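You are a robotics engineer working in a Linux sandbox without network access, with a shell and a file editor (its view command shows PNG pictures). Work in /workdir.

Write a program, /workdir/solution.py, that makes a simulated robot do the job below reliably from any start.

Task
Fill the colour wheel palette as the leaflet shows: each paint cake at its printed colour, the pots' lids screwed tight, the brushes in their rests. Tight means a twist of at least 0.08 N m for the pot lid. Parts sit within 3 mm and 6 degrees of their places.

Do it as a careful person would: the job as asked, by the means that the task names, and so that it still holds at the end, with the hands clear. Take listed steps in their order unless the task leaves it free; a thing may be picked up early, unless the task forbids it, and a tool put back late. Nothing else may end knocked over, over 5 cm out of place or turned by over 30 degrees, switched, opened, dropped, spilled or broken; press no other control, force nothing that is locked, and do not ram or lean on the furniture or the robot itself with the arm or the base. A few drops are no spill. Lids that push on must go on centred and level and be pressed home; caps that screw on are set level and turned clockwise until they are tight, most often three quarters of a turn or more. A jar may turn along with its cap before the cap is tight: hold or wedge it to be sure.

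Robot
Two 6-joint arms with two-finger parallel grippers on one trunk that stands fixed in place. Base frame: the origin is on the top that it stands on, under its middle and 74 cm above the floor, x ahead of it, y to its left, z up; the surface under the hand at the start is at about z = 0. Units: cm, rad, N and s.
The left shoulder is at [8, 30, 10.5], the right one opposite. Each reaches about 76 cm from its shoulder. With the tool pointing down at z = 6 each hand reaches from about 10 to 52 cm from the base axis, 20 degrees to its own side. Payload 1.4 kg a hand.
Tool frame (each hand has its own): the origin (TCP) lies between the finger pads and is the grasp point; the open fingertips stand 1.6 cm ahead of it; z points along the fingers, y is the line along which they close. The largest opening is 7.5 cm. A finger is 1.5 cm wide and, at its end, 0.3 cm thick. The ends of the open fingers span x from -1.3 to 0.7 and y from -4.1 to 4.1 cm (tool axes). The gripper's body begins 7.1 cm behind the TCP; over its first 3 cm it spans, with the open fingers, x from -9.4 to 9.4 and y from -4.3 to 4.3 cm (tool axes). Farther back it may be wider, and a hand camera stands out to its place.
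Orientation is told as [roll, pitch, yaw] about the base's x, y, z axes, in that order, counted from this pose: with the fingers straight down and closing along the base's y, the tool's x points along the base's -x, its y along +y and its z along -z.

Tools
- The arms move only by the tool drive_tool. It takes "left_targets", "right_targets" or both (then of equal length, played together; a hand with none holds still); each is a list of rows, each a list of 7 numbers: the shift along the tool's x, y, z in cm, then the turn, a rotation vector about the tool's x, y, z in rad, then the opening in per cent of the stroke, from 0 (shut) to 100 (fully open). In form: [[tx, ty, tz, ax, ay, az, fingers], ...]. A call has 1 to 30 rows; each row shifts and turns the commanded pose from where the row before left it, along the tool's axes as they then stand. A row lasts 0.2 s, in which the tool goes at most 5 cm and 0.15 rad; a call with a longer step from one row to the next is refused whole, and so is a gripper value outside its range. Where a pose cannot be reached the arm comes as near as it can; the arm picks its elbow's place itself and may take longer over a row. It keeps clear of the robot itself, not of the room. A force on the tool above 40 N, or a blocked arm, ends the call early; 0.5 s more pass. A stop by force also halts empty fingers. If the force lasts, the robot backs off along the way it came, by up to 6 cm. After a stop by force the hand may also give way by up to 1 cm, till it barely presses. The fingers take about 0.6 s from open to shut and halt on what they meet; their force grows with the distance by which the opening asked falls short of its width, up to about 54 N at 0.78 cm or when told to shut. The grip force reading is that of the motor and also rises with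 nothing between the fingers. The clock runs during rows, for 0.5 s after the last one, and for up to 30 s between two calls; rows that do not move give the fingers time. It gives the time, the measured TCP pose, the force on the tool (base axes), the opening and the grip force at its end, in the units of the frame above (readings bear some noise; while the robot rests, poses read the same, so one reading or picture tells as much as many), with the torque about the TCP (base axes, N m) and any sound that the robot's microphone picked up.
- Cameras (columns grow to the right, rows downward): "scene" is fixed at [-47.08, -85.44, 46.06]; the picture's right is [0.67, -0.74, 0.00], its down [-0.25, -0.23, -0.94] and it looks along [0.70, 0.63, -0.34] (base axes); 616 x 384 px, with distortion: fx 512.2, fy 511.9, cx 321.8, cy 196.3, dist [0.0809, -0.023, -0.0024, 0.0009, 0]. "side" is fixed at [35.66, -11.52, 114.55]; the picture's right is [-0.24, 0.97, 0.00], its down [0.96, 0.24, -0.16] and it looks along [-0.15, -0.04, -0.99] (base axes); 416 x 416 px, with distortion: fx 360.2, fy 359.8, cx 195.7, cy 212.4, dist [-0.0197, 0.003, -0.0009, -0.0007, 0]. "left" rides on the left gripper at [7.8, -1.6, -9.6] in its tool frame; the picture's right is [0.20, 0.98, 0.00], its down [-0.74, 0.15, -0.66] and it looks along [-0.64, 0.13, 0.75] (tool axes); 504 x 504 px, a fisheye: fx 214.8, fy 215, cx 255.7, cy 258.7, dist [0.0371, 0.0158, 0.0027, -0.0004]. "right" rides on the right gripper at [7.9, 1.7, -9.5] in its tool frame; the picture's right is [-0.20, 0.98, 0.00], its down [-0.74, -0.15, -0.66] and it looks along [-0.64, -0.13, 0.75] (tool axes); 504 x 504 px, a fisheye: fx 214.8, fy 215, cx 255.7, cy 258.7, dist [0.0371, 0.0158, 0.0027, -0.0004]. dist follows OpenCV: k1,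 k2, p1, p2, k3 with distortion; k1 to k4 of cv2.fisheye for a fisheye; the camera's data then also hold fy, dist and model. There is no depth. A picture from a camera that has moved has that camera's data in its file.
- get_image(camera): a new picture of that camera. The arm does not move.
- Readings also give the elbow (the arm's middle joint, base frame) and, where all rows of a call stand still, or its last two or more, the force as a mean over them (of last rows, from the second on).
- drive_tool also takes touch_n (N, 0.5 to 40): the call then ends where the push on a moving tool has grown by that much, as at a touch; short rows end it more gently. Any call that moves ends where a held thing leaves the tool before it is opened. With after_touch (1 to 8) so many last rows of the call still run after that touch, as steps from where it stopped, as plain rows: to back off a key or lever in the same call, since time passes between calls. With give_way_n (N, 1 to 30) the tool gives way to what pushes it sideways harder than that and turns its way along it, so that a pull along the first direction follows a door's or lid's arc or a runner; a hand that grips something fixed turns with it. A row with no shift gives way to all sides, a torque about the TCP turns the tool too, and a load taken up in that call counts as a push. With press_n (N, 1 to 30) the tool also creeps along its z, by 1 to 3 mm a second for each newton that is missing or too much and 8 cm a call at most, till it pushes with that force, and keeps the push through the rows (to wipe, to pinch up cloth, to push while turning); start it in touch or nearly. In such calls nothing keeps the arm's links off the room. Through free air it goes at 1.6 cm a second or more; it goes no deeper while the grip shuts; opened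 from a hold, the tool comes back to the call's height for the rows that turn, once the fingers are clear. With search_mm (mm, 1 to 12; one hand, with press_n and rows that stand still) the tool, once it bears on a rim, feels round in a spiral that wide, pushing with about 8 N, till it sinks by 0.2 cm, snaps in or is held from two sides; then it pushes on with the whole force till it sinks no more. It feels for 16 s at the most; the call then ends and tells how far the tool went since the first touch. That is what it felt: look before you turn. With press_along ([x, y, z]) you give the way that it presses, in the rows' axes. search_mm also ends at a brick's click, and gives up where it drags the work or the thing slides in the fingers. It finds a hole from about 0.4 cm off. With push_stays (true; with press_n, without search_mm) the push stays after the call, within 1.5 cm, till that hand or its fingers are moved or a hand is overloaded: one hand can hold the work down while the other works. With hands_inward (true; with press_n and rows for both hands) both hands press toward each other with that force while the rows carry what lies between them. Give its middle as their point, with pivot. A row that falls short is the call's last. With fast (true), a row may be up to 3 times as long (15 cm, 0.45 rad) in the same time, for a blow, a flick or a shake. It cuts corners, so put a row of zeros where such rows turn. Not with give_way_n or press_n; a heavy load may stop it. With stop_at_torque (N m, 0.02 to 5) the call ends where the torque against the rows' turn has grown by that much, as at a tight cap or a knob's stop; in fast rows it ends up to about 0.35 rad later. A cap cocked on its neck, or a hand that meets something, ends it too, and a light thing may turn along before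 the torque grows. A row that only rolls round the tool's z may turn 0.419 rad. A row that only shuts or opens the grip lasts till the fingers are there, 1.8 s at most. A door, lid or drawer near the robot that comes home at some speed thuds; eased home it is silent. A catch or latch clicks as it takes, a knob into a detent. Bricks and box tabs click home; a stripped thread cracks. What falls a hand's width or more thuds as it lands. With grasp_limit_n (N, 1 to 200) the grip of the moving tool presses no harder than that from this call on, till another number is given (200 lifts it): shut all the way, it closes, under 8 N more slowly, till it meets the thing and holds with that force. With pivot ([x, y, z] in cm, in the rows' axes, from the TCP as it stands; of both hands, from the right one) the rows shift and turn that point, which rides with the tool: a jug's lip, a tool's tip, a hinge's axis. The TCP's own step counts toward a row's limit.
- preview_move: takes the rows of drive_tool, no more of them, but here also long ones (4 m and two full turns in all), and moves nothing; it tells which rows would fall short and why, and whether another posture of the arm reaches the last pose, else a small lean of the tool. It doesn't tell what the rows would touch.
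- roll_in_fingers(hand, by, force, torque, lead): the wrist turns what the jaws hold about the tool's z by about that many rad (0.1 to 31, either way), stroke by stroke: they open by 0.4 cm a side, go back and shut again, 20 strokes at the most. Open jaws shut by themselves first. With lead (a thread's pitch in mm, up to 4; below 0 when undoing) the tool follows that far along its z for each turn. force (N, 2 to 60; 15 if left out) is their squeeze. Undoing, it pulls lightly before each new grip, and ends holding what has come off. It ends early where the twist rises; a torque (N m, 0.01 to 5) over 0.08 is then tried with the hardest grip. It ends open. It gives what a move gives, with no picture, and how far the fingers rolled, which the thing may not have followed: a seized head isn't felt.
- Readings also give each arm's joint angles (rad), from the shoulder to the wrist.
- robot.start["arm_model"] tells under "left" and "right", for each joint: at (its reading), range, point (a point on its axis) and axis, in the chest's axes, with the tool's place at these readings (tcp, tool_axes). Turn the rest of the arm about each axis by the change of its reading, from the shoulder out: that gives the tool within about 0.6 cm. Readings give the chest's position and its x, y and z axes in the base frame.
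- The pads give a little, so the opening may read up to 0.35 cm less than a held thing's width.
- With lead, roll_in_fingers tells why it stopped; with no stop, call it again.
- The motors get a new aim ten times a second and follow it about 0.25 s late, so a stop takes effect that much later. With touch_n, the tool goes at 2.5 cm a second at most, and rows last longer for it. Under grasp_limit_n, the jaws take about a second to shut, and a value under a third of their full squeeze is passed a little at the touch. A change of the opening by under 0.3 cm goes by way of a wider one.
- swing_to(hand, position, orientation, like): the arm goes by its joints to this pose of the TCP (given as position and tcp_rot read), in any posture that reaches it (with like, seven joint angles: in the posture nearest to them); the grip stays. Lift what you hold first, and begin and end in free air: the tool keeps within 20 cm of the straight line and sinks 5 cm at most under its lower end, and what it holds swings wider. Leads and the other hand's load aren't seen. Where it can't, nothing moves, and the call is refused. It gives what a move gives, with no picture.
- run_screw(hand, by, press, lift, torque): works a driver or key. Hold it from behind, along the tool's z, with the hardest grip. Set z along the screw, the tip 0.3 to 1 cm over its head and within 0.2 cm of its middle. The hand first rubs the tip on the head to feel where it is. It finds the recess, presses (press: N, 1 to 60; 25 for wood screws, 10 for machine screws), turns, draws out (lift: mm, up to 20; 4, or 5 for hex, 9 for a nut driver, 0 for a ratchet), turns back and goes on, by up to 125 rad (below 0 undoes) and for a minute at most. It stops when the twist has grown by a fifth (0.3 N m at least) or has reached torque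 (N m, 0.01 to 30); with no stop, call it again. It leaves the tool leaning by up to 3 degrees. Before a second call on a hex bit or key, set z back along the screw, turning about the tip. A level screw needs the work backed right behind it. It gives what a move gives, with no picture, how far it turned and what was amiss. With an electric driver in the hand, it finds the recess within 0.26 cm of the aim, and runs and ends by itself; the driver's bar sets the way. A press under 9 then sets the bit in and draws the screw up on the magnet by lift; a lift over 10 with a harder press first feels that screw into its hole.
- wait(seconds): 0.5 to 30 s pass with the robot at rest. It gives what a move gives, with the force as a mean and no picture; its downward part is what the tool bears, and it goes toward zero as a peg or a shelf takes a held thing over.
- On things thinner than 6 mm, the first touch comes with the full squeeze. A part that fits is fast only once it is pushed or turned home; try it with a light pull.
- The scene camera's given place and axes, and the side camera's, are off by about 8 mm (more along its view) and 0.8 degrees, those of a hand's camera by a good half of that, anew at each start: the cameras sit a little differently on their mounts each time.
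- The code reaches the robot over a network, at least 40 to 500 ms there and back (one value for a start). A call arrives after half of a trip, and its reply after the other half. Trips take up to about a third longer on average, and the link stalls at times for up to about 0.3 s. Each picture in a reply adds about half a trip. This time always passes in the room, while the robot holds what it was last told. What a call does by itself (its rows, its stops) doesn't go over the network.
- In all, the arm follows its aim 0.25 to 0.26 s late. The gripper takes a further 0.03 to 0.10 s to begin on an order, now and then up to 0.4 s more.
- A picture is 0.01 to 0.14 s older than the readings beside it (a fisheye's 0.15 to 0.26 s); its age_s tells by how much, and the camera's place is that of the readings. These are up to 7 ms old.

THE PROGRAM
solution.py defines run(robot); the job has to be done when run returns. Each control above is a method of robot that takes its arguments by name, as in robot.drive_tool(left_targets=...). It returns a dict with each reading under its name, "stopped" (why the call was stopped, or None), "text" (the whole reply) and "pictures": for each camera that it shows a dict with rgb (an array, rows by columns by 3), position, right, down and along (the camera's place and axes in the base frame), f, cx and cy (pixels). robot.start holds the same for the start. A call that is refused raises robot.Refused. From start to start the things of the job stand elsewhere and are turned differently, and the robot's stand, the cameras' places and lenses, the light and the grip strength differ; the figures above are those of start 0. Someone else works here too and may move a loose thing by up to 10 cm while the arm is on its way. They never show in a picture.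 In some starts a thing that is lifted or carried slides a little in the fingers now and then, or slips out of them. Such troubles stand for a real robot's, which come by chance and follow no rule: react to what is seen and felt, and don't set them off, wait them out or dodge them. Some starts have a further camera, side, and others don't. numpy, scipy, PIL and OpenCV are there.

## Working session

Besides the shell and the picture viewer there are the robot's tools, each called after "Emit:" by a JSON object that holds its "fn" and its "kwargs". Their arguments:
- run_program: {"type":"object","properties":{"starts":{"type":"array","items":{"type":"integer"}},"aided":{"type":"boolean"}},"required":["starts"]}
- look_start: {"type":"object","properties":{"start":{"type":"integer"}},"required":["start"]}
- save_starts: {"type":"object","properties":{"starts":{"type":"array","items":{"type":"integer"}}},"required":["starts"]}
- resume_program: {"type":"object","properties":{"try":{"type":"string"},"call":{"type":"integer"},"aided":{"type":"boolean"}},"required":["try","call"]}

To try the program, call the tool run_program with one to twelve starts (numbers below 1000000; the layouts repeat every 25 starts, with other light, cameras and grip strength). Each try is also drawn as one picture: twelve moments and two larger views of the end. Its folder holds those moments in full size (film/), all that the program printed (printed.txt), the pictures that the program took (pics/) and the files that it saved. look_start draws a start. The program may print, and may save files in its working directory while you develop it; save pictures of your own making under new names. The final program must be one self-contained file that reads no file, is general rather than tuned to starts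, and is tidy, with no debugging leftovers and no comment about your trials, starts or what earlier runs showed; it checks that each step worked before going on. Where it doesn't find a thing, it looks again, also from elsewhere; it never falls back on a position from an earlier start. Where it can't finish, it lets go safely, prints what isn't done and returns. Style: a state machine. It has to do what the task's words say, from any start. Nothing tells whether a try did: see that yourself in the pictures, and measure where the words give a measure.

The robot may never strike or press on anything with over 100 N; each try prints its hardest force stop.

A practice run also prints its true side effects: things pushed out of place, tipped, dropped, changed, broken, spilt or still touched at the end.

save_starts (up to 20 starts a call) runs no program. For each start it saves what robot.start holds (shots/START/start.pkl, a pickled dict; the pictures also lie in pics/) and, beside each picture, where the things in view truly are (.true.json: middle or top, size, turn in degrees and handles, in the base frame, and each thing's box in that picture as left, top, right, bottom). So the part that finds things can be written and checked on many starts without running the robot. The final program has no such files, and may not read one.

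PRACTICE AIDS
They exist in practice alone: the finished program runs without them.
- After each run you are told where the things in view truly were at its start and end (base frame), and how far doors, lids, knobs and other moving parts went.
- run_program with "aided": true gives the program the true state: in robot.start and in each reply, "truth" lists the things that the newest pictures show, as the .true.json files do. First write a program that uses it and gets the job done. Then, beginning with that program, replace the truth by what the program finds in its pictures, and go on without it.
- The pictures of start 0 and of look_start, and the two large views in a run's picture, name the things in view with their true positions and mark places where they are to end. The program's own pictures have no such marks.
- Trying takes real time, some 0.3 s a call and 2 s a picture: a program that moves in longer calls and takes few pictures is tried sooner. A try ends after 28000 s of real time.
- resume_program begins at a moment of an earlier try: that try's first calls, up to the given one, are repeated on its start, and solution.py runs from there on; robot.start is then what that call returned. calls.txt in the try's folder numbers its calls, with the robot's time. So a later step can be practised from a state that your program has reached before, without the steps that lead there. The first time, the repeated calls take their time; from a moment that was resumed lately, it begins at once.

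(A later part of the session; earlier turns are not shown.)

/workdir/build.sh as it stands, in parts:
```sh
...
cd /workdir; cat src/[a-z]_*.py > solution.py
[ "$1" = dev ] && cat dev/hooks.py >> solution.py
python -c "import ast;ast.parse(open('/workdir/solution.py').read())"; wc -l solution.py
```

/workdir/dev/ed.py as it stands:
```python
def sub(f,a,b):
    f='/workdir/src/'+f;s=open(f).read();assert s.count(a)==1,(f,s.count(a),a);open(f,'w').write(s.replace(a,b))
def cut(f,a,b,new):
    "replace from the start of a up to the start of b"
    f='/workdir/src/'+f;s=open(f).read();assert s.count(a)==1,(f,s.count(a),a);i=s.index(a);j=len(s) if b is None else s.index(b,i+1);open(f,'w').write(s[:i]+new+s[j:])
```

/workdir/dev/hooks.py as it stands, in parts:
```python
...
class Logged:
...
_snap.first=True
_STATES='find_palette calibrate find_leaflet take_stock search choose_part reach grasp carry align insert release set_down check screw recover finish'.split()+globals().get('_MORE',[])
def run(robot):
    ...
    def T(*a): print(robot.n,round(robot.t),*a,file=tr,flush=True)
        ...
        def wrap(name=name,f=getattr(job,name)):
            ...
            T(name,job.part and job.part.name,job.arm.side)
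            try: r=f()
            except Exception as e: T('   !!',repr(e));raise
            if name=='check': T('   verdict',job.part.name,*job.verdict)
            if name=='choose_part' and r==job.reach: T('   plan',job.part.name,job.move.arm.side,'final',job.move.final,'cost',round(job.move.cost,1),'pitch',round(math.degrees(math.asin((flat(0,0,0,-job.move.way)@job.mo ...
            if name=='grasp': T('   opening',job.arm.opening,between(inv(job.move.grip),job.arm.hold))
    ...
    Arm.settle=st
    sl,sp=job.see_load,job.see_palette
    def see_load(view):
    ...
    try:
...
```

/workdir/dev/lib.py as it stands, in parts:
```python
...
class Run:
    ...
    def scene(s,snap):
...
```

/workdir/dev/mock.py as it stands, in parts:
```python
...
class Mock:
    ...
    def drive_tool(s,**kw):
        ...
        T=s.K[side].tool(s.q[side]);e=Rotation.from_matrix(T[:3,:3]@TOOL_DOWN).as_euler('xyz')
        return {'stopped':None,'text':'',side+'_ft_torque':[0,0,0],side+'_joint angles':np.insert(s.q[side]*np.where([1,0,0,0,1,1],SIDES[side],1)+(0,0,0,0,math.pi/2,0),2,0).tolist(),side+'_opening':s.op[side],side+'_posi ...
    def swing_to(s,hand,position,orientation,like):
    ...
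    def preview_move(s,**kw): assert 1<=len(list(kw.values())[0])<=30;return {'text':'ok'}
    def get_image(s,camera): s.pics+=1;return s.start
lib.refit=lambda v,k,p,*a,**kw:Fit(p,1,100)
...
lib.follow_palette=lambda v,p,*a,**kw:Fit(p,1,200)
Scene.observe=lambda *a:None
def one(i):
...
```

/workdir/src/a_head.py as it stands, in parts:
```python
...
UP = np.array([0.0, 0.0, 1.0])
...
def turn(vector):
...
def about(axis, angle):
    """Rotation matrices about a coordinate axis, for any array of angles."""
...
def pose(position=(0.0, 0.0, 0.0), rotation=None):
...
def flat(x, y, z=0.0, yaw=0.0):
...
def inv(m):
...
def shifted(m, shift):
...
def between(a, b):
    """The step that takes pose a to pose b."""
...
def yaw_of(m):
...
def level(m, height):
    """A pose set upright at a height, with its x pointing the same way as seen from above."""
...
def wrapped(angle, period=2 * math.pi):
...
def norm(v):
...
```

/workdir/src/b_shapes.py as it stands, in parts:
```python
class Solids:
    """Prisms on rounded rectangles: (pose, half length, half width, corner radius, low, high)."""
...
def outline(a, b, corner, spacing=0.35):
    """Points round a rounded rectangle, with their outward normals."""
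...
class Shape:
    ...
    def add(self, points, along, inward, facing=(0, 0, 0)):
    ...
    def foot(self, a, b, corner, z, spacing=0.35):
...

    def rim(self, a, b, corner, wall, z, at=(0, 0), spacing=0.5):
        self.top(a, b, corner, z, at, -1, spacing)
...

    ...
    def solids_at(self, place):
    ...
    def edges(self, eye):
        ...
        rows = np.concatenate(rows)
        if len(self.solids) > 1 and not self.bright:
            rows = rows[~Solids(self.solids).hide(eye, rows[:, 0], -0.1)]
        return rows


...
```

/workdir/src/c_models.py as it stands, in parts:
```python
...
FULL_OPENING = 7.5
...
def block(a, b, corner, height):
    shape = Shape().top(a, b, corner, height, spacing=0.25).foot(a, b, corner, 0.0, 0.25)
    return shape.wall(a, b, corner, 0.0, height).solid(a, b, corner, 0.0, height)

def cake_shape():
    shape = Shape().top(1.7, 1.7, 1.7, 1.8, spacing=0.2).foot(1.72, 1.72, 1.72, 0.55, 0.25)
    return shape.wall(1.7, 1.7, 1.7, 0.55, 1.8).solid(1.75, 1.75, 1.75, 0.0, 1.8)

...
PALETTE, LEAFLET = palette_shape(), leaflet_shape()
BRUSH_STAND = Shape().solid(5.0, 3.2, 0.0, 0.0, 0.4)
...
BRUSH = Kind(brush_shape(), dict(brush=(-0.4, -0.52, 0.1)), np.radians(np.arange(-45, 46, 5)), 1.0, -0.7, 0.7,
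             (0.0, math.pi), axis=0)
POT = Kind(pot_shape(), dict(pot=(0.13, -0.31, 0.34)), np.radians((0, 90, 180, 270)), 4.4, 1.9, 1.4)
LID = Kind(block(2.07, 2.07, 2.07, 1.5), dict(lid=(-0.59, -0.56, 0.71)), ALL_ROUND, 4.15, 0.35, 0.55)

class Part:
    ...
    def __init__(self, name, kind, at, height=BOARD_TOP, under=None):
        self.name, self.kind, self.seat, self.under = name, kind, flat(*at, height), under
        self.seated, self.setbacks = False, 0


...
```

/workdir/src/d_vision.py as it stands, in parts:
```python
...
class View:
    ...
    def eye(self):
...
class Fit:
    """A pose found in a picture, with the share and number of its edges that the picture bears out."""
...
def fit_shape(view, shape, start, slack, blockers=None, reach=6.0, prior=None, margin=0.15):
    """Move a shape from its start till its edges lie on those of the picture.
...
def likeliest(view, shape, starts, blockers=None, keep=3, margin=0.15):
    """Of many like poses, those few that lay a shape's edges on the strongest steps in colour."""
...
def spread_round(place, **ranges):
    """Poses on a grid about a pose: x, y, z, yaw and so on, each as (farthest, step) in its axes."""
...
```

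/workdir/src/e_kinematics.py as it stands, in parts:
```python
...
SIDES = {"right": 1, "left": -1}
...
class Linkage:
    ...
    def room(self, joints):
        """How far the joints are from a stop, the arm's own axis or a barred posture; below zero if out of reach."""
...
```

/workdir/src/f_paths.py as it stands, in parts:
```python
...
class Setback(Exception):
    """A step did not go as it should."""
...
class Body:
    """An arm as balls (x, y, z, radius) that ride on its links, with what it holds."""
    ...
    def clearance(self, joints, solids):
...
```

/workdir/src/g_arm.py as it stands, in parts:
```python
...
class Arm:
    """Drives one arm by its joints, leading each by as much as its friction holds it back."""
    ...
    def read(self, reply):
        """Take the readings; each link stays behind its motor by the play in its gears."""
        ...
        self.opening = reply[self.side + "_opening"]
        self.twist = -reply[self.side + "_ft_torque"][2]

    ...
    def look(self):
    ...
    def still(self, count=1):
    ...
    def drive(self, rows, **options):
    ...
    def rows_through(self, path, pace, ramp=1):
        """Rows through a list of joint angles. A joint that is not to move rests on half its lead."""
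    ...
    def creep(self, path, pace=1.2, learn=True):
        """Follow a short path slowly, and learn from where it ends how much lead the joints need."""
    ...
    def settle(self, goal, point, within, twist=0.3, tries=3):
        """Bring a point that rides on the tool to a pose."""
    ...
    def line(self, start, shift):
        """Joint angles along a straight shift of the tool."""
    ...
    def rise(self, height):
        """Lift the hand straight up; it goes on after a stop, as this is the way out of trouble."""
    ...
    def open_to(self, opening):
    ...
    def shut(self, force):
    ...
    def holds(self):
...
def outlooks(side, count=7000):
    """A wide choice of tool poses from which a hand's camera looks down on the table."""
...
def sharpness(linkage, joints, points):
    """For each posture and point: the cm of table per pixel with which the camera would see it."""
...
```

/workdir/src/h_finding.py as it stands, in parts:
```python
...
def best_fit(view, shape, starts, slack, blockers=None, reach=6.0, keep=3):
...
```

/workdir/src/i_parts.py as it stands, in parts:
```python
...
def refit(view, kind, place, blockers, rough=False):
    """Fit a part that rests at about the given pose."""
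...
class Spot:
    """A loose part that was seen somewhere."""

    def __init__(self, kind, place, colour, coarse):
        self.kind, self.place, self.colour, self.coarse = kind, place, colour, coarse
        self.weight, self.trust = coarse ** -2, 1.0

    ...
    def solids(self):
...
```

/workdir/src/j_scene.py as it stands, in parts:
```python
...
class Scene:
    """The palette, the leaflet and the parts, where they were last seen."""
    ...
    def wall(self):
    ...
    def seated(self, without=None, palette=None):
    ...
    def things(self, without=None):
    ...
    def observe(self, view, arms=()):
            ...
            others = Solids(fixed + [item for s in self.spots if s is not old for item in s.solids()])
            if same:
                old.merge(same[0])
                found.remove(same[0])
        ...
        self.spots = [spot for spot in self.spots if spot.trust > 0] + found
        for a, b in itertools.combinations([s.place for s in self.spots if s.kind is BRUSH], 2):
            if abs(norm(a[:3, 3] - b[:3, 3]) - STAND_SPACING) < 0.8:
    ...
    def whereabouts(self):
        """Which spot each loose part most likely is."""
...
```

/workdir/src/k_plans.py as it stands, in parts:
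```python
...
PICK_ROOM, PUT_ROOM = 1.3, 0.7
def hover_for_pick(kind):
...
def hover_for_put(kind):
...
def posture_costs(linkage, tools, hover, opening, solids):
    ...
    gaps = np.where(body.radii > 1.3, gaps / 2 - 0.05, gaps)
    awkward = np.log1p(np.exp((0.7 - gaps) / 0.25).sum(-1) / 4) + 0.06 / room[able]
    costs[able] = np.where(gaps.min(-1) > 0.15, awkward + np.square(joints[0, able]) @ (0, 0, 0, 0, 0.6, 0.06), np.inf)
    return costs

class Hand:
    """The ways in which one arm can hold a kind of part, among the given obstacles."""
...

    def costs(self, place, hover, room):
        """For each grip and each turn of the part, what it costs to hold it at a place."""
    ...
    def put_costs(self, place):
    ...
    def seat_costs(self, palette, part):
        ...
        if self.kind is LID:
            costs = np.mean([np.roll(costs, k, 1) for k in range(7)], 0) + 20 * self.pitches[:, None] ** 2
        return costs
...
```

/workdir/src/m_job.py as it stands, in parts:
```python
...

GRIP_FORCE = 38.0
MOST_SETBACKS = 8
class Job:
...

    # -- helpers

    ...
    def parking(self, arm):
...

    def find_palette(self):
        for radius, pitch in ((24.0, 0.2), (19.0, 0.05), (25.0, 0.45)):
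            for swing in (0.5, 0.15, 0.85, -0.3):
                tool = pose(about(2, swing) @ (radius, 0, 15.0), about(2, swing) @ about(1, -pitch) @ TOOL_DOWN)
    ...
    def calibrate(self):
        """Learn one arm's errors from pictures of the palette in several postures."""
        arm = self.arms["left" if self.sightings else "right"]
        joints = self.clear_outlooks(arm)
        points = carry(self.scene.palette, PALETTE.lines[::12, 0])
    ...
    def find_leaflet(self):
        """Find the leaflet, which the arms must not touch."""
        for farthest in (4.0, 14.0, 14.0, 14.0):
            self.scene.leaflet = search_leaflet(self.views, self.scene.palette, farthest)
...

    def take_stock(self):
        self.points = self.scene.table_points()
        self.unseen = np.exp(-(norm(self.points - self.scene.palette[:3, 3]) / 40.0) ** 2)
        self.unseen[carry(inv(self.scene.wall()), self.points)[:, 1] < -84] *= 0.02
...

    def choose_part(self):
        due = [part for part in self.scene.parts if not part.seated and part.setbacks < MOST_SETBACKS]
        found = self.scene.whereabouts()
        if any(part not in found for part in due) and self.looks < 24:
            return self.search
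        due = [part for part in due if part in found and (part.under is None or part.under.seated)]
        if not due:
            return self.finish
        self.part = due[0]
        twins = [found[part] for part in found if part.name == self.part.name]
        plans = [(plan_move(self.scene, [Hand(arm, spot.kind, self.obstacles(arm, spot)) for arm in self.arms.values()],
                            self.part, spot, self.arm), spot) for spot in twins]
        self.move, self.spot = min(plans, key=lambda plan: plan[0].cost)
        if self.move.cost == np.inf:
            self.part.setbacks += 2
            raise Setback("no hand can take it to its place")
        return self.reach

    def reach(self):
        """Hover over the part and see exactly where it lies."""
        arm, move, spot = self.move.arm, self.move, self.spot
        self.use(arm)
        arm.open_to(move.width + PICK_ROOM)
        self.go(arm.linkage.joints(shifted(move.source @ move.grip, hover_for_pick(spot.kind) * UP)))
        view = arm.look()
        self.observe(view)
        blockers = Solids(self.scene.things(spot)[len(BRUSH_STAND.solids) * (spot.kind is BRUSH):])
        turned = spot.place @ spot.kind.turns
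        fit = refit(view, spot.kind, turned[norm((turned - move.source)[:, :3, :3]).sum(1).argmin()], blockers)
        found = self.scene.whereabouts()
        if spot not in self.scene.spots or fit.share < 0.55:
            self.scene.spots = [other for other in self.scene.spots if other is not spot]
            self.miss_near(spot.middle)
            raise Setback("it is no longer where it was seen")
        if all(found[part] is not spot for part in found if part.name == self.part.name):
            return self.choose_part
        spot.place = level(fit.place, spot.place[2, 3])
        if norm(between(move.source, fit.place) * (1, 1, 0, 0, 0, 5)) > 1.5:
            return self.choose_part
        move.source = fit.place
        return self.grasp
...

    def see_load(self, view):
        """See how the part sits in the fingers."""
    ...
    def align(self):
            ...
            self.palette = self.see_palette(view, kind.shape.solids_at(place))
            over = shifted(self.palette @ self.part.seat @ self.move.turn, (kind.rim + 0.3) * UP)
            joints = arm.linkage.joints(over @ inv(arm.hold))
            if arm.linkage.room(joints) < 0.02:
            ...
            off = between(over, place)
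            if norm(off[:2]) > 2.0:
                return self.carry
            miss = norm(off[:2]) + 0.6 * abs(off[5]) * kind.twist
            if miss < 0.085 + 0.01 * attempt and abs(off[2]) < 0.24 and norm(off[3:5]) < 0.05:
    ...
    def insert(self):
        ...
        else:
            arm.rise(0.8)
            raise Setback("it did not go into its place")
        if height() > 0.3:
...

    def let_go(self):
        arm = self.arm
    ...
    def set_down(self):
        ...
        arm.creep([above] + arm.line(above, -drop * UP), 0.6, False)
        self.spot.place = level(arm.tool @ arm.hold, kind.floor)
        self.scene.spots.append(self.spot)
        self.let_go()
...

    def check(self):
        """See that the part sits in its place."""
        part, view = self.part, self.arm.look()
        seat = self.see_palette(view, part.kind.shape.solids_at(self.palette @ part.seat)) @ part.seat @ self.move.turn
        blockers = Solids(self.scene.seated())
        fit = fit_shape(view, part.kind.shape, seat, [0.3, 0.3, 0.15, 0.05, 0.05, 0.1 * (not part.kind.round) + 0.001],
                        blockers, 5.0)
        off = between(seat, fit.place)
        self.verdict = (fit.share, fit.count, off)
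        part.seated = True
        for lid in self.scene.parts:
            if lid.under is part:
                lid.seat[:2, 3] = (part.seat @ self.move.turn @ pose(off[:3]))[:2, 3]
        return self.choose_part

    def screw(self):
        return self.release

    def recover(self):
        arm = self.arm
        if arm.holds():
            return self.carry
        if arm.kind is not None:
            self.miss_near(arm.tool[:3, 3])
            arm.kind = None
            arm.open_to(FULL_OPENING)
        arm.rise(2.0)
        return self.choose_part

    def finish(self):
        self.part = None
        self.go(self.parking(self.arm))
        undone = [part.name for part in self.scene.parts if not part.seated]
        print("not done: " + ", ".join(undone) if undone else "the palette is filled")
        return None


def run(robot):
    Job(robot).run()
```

```bash
cd /workdir/dev; python - <<'E'
from ed import *
# ---- models
f='c_models.py'
sub(f,'ALL_ROUND, 4.15, 0.35, 0.55)','ALL_ROUND, 4.15, 0.35, 1.0)')
sub(f,'''        self.seated, self.setbacks = False, 0
''','''        self.seated, self.setbacks, self.misses = False, 0, 0
''')
f='b_shapes.py'
sub(f,'''        if len(self.solids) > 1 and not self.bright:
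''','''        if not self.bright and (len(self.solids) > 1 or eye[2] < self.solids[0][5]):
''')
sub(f,'''    def rim(self,''','''    def underside(self, a, b, corner):
        points, normals = outline(a, b, corner, 0.25)
        return self.add(points, np.cross(UP, normals), -normals, -UP)

    def rim(self,''')
f='c_models.py'
sub(f,'''.foot(a, b, corner, 0.0, 0.25)
''','''.foot(a, b, corner, 0.0, 0.25).underside(a, b, corner)
''')
sub(f,'''    return shape.wall(1.7, 1.7, 1.7, 0.55, 1.8)''','''    return shape.underside(1.78, 1.78, 1.78).wall(1.7, 1.7, 1.7, 0.55, 1.8)''')
# ---- parts
f='i_parts.py'
sub(f,'''    """A loose part that was seen somewhere."""
''','''    """A loose part that was seen somewhere; a fallen one may lie in any way, also on the palette."""
''')
sub(f,'''self.weight, self.trust = coarse ** -2, 1.0''','''self.weight, self.trust, self.fallen = coarse ** -2, 1.0, False''')
open('/workdir/src/i_parts.py','a').write('''

def fit_seated(view, kind, seat, blockers):
    """Fit a part that is taken to sit in its place, with no more than its play there."""
    starts = spread_round(seat, x=(0.2, 0.1), y=(0.2, 0.1))
    slack = [0.3 if kind is BRUSH else 0.1, 0.1, 0.12 if kind is LID else 0.05, 0.005, 0.005, 0.01]
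    return max([fit_shape(view, kind.shape, start, slack, blockers, 2.5, seat)
                for start in likeliest(view, kind.shape, starts, blockers, 2)], key=lambda fit: fit.share)


def fit_fallen(view, kind, starts, blockers, keep=3):
    """Fit a part that may lie in any way."""
    slack = [1.0, 0.5, 0.4, 0.001, 0.08, 0.08] if kind is BRUSH else [0.5] * 3 + [0.15, 0.15, 0.001 if kind.round else 0.15]
    return best_fit(view, kind.shape, starts, slack, blockers, 4.0, keep)


def fit_askew(view, kind, seat, blockers):
    """Fit a part that has caught on the rim of its place."""
    middle = pose(kind.middle)
    leans = [(0.0, 0.0)] + [(tilt * math.cos(way), tilt * math.sin(way))
                            for tilt in (0.17, 0.36) for way in np.arange(8) * math.pi / 4]
    if kind is BRUSH:
        leans = [(0.0, tilt) for tilt in (-0.1, 0.0, 0.1)]
    around = spread_round(seat @ middle @ flat(0, 0, 0.5), x=(1.2, 0.2), y=(1.2, 0.2))
    return max([fit_fallen(view, kind, around @ pose(rotation=turn((*lean, 0.0))) @ inv(middle), blockers, 1)
                for lean in leans], key=lambda fit: fit.share)
''')
f='j_scene.py'
sub(f,'''            if same:
''','''            if old.fallen:
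                found = [new for new in found if new not in near]
            elif same:
''')
sub(f,'''[s.place for s in self.spots if s.kind is BRUSH]''','''[s.place for s in self.spots if s.kind is BRUSH and not s.fallen]''')
# ---- plans
f='k_plans.py'
sub(f,'''    def costs(self, place, hover, room):''','''    def holding(self, move):
        """Keep to the one way in which the part now sits in the fingers."""
        self.grips = shifted(inv(self.arm.hold), 0.2 * UP)[None]
        self.pitches, self.ways, self.widths = np.zeros(1), np.array([move.way]), np.array([move.width])
        return self

    def costs(self, place, hover, room):''')
sub(f,'''            costs = np.mean([np.roll(costs, k, 1) for k in range(7)], 0) + 20''','''            costs = np.mean([np.roll(costs, k, 1) for k in range(7)], 0) + 8''')
sub(f,'''    awkward = np.log1p(np.exp((0.7 - gaps) / 0.25).sum(-1) / 4) + 0.06 / room[able]
''','''    awkward = np.log1p(np.exp((0.7 - gaps) / 0.25).sum(-1) / 4) + 0.06 / room[able]
    awkward += 1.5 * np.maximum(1.15 - joints[0, able, 2], 0)
''')
# ---- arm
f='g_arm.py'
sub(f,'self.twist = -reply[self.side + "_ft_torque"][2]','self.twist = reply[self.side + "_ft_torque"][2]')
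# ---- job
f='m_job.py'
cut(f,'GRIP_FORCE = 38.0','    # -- helpers','''GRIP_FORCE, LID_FORCE = 38.0, 28.0
TIGHT_TWIST, THREAD_TURN, THREAD_DEPTH = 0.25, 3 * math.pi, 0.45
MOST_SETBACKS, MOST_TROUBLES, MOST_STEPS, MOST_LOOKS = 14, 90, 1200, 24


class Job:
    """A state machine: each state does one step, checks it and gives the next state."""

    def __init__(self, robot):
        self.robot = robot
        self.arms = {side: Arm(robot, side) for side in SIDES}
        self.outlooks = {side: outlooks(side) for side in SIDES}
        self.scene = Scene()
        self.arm = self.arms["right"]
        self.views, self.sightings, self.moves = [], [], []
        self.part = self.spot = self.move = self.palette = self.points = self.unseen = self.stage = None
        self.looks = self.troubles = self.steps = 0

    def run(self):
        state = self.find_palette
        while state is not None and self.troubles < MOST_TROUBLES + 10:
            self.steps += 1
            try:
                state = state()
            except (Setback, self.robot.Refused) as trouble:
                print("%s: %s" % (self.part.name if self.part else "looking round", trouble))
                self.troubles += 1 if self.part else 6
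                if self.part:
                    self.part.setbacks += 1
                state = self.recover
        undone = [part.name for part in self.scene.parts if not part.seated]
        print("not done: " + ", ".join(undone) if undone else "the palette is filled")

    def worn_out(self):
        return self.troubles >= MOST_TROUBLES or self.steps >= MOST_STEPS

''')
sub(f,'''    def find_palette(self):
''','''    def find_palette(self):
        self.stage = self.find_palette
''')
sub(f,'''        arm = self.arms["left" if self.sightings else "right"]
''','''        self.stage = self.calibrate
        arm = self.arms["left" if self.sightings else "right"]
''')
sub(f,'''        for farthest in (4.0''','''        self.stage = self.find_leaflet
        for farthest in (4.0''')
sub(f,'''    def take_stock(self):
''','''    def take_stock(self):
        self.stage = self.choose_part
''')
cut(f,'    def choose_part(self):','    def see_load','''    def choose_part(self):
        self.part = None
        if self.worn_out():
            return self.finish
        due = [part for part in self.scene.parts if not part.seated and part.setbacks < MOST_SETBACKS]
        found = self.scene.whereabouts()
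        if any(part not in found for part in due) and self.looks < MOST_LOOKS:
            return self.search
        due = [part for part in due if part in found and (part.under is None or part.under.seated)]
        if not due:
            return self.inspect
        self.part = due[0]
        twins = [found[part] for part in found if part.name == self.part.name]
        plans = [(plan_move(self.scene, [Hand(arm, spot.kind, self.obstacles(arm, spot)) for arm in self.arms.values()],
                            self.part, spot, self.arm), spot) for spot in [s for s in twins if s.fallen] or twins]
        self.move, self.spot = min(plans, key=lambda plan: plan[0].cost)
        if self.move.cost == np.inf:
            self.part.setbacks += 4
            raise Setback("no hand can take it to its place")
        return self.reach

    def reach(self):
        """Hover over the part and see exactly where it lies."""
        arm, move, spot = self.move.arm, self.move, self.spot
        self.use(arm)
        arm.open_to(move.width + PICK_ROOM)
        self.go(arm.linkage.joints(shifted(move.source @ move.grip, hover_for_pick(spot.kind) * UP)))
        view = arm.look()
        self.observe(view)
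        turned = spot.place @ spot.kind.turns
        place = turned[norm((turned - move.source)[:, :3, :3]).sum(1).argmin()]
        if spot.fallen:
            fit = fit_fallen(view, spot.kind, spread_round(place, x=(1.2, 0.2), y=(1.2, 0.2), z=(0.6, 0.3)),
                             Solids(self.scene.things(spot)))
        else:
            fit = refit(view, spot.kind, place, Solids(self.scene.things(spot)[len(BRUSH_STAND.solids) * (spot.kind is BRUSH):]))
        if spot not in self.scene.spots or fit.share < 0.5:
            self.scene.spots = [other for other in self.scene.spots if other is not spot]
            self.miss_near(spot.middle)
            raise Setback("it is no longer where it was seen")
        found = self.scene.whereabouts()
        if all(found[part] is not spot for part in found if part.name == self.part.name):
            return self.choose_part
        spot.place = fit.place if spot.fallen else level(fit.place, spot.place[2, 3])
        if norm(between(move.source, fit.place) * (1, 1, 0, 2, 2, 5)) > 1.5:
            return self.choose_part
        move.source = fit.place
        return self.grasp

    def grasp(self):
        arm, move, kind = self.arm, self.move, self.spot.kind
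        tool = move.source @ move.grip
        above = arm.linkage.joints(shifted(tool, (hover_for_pick(kind) - 0.6) * UP))
        if arm.linkage.room(above) < 0:
            raise Setback("it is out of reach")
        arm.creep([above] + arm.line(above, (0.6 - hover_for_pick(kind)) * UP))
        arm.settle(tool @ Arm.TIPS, Arm.TIPS, 0.15)
        arm.shut(GRIP_FORCE)
        arm.kind, arm.width, arm.hold = kind, move.width, inv(move.grip)
        arm.hold[[0, 2], 3] = (inv(arm.tool) @ move.source)[[0, 2], 3]
        if not arm.holds():
            arm.kind = None
            arm.open_to(move.width + PICK_ROOM)
            arm.drive(arm.still(2))
            raise Setback("the fingers did not get hold of it")
        self.scene.spots.remove(self.spot)
        self.scene.cleared.append(self.spot.middle)
        arm.rise(hover_for_pick(kind) - 0.6)
        return self.carry

    def carry(self):
        arm, move = self.arm, self.move
        if arm.holds():
            tool = self.scene.palette @ self.part.seat @ move.turn @ inv(arm.hold) if move.final else move.goal @ move.grip
            self.go(arm.linkage.joints(shifted(tool, hover_for_put(arm.kind) * UP)))
        if not arm.holds():
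            raise Setback("it slipped out of the fingers")
        return self.align if move.final else self.set_down

    def rethink(self):
        """Choose anew how to put the part, as it now sits in the fingers; or put it aside for a better grip."""
        arm, move, part = self.arm, self.move, self.part
        hand = Hand(arm, arm.kind, self.obstacles(arm)).holding(move)
        costs = hand.seat_costs(self.scene.palette, part)[0]
        move.final = costs.min() < np.inf and part.setbacks % 5 < 4 and part.setbacks < MOST_SETBACKS and not self.worn_out()
        if move.final:
            move.grip, move.turn = inv(arm.hold), arm.kind.turns[costs.argmin()]
            return self.carry
        places = free_places(self.scene, self.spot, [arm.tool[:3, 3], arm.linkage.base[:3, 3]], 16)
        for hand in (hand, Hand(arm, arm.kind, hand.solids)):
            costs = np.array([hand.put_costs(place) + 0.1 * k for k, place in enumerate(places)])
            if costs.min() < np.inf:
                k, grip, way = np.unravel_index(costs.argmin(), costs.shape)
                move.goal, move.grip = places[k] @ arm.kind.turns[way], hand.grips[grip]
                return self.carry
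        return self.set_down

''')
sub(f,'''            over = shifted(self.palette @ self.part.seat @ self.move.turn, (kind.rim + 0.3) * UP)
''','''            if (abs(between(inv(self.move.grip), arm.hold)) > (0.7, 0.7, 0.45, 0.2, 0.2, 0.2)).any():
                return self.rethink
            aside = about(2, 2.4 * self.part.misses)[:, 0] * (0.08 if self.part.misses > 1 else 0.0)
            over = shifted(self.palette @ self.part.seat @ self.move.turn, (kind.rim + 0.3) * UP + aside)
''')
sub(f,'''            if norm(off[:2]) > 2.0:
                return self.carry
''','''            if norm(off[:2]) > 2.0:
                return self.rethink
''')
cut(f,'''        else:
            arm.rise(0.8)''','    def let_go','''        else:
            self.part.misses += 1
            raise Setback("it did not go into its place")
        if kind is LID:
            return self.screw
        if height() > 0.3:
            arm.creep(arm.line(arm.joints, (seat - arm.tool @ arm.hold)[:3, 3] - 0.05 * UP), 0.4, False)
        return self.release

''')
sub(f,'''        self.spot.place = level(arm.tool @ arm.hold, kind.floor)
''','''        self.spot.place, self.spot.fallen = level(arm.tool @ arm.hold, kind.floor), kind is BRUSH
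''')
cut(f,'    def check(self):','def run(robot)','''    def check(self):
        """See that the part sits in its place; one that has caught on the rim is taken up again."""
        part, view = self.part, self.arm.look()
        palette = self.see_palette(view, part.kind.shape.solids_at(self.palette @ part.seat))
        seat = palette @ part.seat @ self.move.turn
        blockers = Solids(self.scene.seated(palette=palette) + PALETTE.solids_at(palette) * (part.kind is not BRUSH))
        fit = askew = fit_seated(view, part.kind, seat, blockers)
        if fit.share < 0.8:
            askew = fit_askew(view, part.kind, seat, blockers)
        off = between(seat, askew.place)
        self.verdict = (fit.share, fit.count, between(seat, fit.place), askew.share, off)
        apart = norm(off[3:5]) > 0.12 or norm(off[:3] * (1, 1, 0.8)) > 0.5
        if fit.share > 0.45 and not (apart and askew.share > fit.share + 0.12):
            part.seated = True
            for lid in self.scene.parts:
                if lid.under is part:
                    lid.seat[:2, 3] = (part.seat + inv(palette) @ fit.place)[:2, 3] / 2
            return self.choose_part
        if askew.share > 0.5:
            self.spot.place, self.spot.fallen = askew.place, True
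            self.scene.spots.append(self.spot)
        else:
            self.miss_near(seat[:3, 3])
        raise Setback("it does not sit in its place")

    def screw(self):
        """Turn the lid clockwise till it takes a firm twist at the end of its thread."""
        self.arm.shut(LID_FORCE)
        turned = self.turn_lid(-1, 2.2 * THREAD_TURN)
        if self.arm.twist < TIGHT_TWIST:
            raise Setback("it does not take the thread")
        if turned < 0.5 * THREAD_TURN:
            self.turn_lid(1, turned + 1.0)
            raise Setback("it jams on the thread")
        return self.release

    def turn_lid(self, way, most, step=0.1):
        """Turn the lid, stroke by stroke, till it is tight or has gone so far; gives how far it went."""
        arm, turned = self.arm, 0.0
        lid = flat(*(self.palette @ self.part.seat)[:3, 3], yaw_of(arm.tool @ arm.hold))

        def postures(steps):
            height = max(THREAD_DEPTH * (1 - turned / THREAD_TURN), 0.0) - 0.2
            return arm.linkage.joints(lid @ pose(height * UP, about(2, way * step * steps)) @ inv(arm.hold))

        def roll_to(goal, pace):
            for _ in range(4):
                here = way * wrapped(yaw_of(arm.tool @ arm.hold) - yaw_of(lid)) / step
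                try:
                    return arm.drive(arm.rows_through(list(postures(np.linspace(here, goal, math.ceil(abs(goal - here) / 2) + 2)[1:])), pace))
                except Setback:
                    continue

        around = postures(np.arange(-25, 26))
        gaps = Body(arm.linkage, LID.width + 2.0).clearance(np.nan_to_num(around), self.obstacles(arm))
        free = (arm.linkage.room(around) > 0.08) & (gaps > min(0.3, gaps[25] - 0.1))
        first, last = -np.r_[free[24::-1], False].argmin(), np.r_[free[26:], False].argmin()
        if last - first < 4:
            raise Setback("the hand has no room to turn it")
        at = 0
        while turned < most:
            if at == last:
                arm.open_to(LID.width + 2.0)
                arm.drive(arm.still(2))
                roll_to(first, 2.5)
                arm.shut(LID_FORCE)
                if not arm.holds():
                    raise Setback("it has come off the pot")
                at = first
            stride = min(6, last - at)
            at, turned = at + stride, turned + stride * step
            roll_to(at, 1.2)
            if way < 0 and arm.twist >= TIGHT_TWIST:
                break
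        return turned

    def recover(self):
        arm = self.arm
        arm.rise(1.0 if arm.holds() else 2.0)
        if arm.holds():
            return self.rethink
        if arm.kind is not None:
            self.miss_near(arm.tool[:3, 3])
            arm.kind = None
        return self.finish if self.worn_out() else self.stage

    def inspect(self):
        """Look over the whole palette once more."""
        arm = self.arm
        parts = [part for part in self.scene.parts if part.seated]
        tops = carry(self.scene.palette, [part.seat[:3, 3] + part.kind.height * UP for part in parts])
        wanted = np.ones(len(parts))
        for _ in range(3):
            joints = self.clear_outlooks(arm)
            seen = np.interp(sharpness(arm.linkage, joints, tops), (0.09, 0.15), (1.0, 0.0))
            best = np.argmax(seen @ wanted - 0.3 * abs(joints - arm.joints).max(1))
            wanted *= 1 - 0.8 * seen[best]
            self.see_palette(self.look_from(arm, joints[best]))
        return self.finish

    def finish(self):
        self.part, self.stage = None, self.finish
        self.arm.open_to(FULL_OPENING)
        self.go(self.parking(self.arm))
        return None


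''')
s=open('hooks.py').read()
s=s.replace("release set_down check screw recover finish'","release set_down check screw recover finish rethink inspect'")
s=s.replace("            try: r=f()\n            except Exception as e: T('   !!',repr(e));raise\n            if name=='check': T('   verdict',job.part.name,*job.verdict)\n","            job.verdict=None\n            try: r=f()\n            except Exception as e: T('   !!',repr(e));raise\n            finally:\n                if job.verdict: T('   verdict',job.part.name,*[np.round(x,2) for x in job.verdict])\n")
s=s.replace("    sl,sp=job.see_load","    tl=job.turn_lid\n    def turn_lid(*a):\n        r=tl(*a);T('   turned',round(r,1),job.arm.twist);return r\n    job.turn_lid=turn_lid\n    sl,sp=job.see_load")
s=s.replace("np.array(1)","")
open('hooks.py','w').write(s)
s=open('mock.py').read()
s=s.replace("side+'_ft_torque':[0,0,0]","side+'_ft_torque':[0,0,s.tw(rows)]").replace("    def get_image(s,camera)","""    def tw(s,rows):
        a=s.job.arm
        if a.kind is LID and a.fingers==0 and norm((a.tool@a.hold-s.job.scene.palette@s.job.part.seat)[:3,3])<.6: s.tot=getattr(s,'tot',0)+sum(r[5] for r in rows)
        elif a.kind is None: s.tot=0
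        return .4 if getattr(s,'tot',0)>9.4 else 0
    def get_image(s,camera)""").replace("Scene.observe=","lib.fit_seated=lambda v,k,p,*a:Fit(p,1,100)\nScene.observe=")
open('mock.py','w').write(s)
E
OMP_NUM_THREADS=1 timeout 550 python mock.py 0 1 2 3 4 5 2>&1 | cut -c1-900
```

```text
0 cpu 6 sim 631 calls 300 pics 84 the palette is filled | 
1 cpu 6 sim 598 calls 286 pics 80 not done: sponge | 
3 cpu 5 sim 341 calls 169 pics 63 not done: sponge, brush, brush, lid, lid | 
4 cpu 7 sim 606 calls 285 pics 80 not done: sponge | 
5 cpu 6 sim 541 calls 251 pics 79 not done: lid | 
2 cpu 26 sim 593 calls 276 pics 75 purple: no clear way for the arm | sponge: no hand can take it to its place | sponge: no hand can take it to its place | sponge: no hand can take it to its place | not done: sponge, brush | 
```

```bash
cd /workdir && ls && wc -l src/*.py dev/*.py && cat build.sh && ./build.sh dev && wc -l solution.py && python -c "import ast;ast.parse(open('solution.py').read())"
```

```text
build.sh
dev
pics
runs
shots
solution.py
src
start0
v
   100 src/a_head.py
   153 src/b_shapes.py
   160 src/c_models.py
   172 src/d_vision.py
   143 src/e_kinematics.py
   161 src/f_paths.py
   201 src/g_arm.py
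   103 src/h_finding.py
   155 src/i_parts.py
    72 src/j_scene.py
   123 src/k_plans.py
   485 src/m_job.py
    87 dev/ba.py
    12 dev/c1.py
    15 dev/c2.py
    32 dev/c3.py
    15 dev/c4.py
    16 dev/c5.py
    14 dev/c6.py
     7 dev/c7.py
    20 dev/d1.py
    11 dev/d2.py
     5 dev/ed.py
    19 dev/err.py
    20 dev/err2.py
    12 dev/f1.py
    22 dev/f2.py
    12 dev/f3.py
    11 dev/f4.py
    22 dev/f5.py
    19 dev/fing.py
    52 dev/fing2.py
    39 dev/geo.py
    21 dev/h1.py
     9 dev/h2.py
    11 dev/h3.py
    73 dev/hooks.py
    12 dev/k1.py
    25 dev/kin0.py
    86 dev/lib.py
    11 dev/log.py
    10 dev/m1.py
    23 dev/m2.py
     5 dev/m3.py
    29 dev/m4.py
     9 dev/m5.py
     7 dev/m6.py
    41 dev/mock.py
    11 dev/mont.py
    36 dev/p1.py
     4 dev/q1.py
     5 dev/q2.py
    15 dev/q3.py
    24 dev/q4.py
    12 dev/q5.py
    13 dev/q6.py
     9 dev/q7.py
     5 dev/q8.py
    16 dev/r1.py
    13 dev/s1.py
    19 dev/s2.py
    15 dev/s3.py
    36 dev/s4.py
    11 dev/s5.py
    12 dev/s6.py
    14 dev/sh.py
     3 dev/t.py
     6 dev/x_first.py
    45 dev/x_lid.py
    14 dev/x_play.py
    22 dev/x_probe2.py
    40 dev/x_sync.py
    25 dev/xlib.py
  3287 total
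#!/bin/sh
cd /workdir; cat src/[a-z]_*.py > solution.py
[ "$1" = dev ] && cat dev/hooks.py >> solution.py
python -c "import ast;ast.parse(open('/workdir/solution.py').read())"; wc -l solution.py
2101 solution.py
2101 solution.py
```

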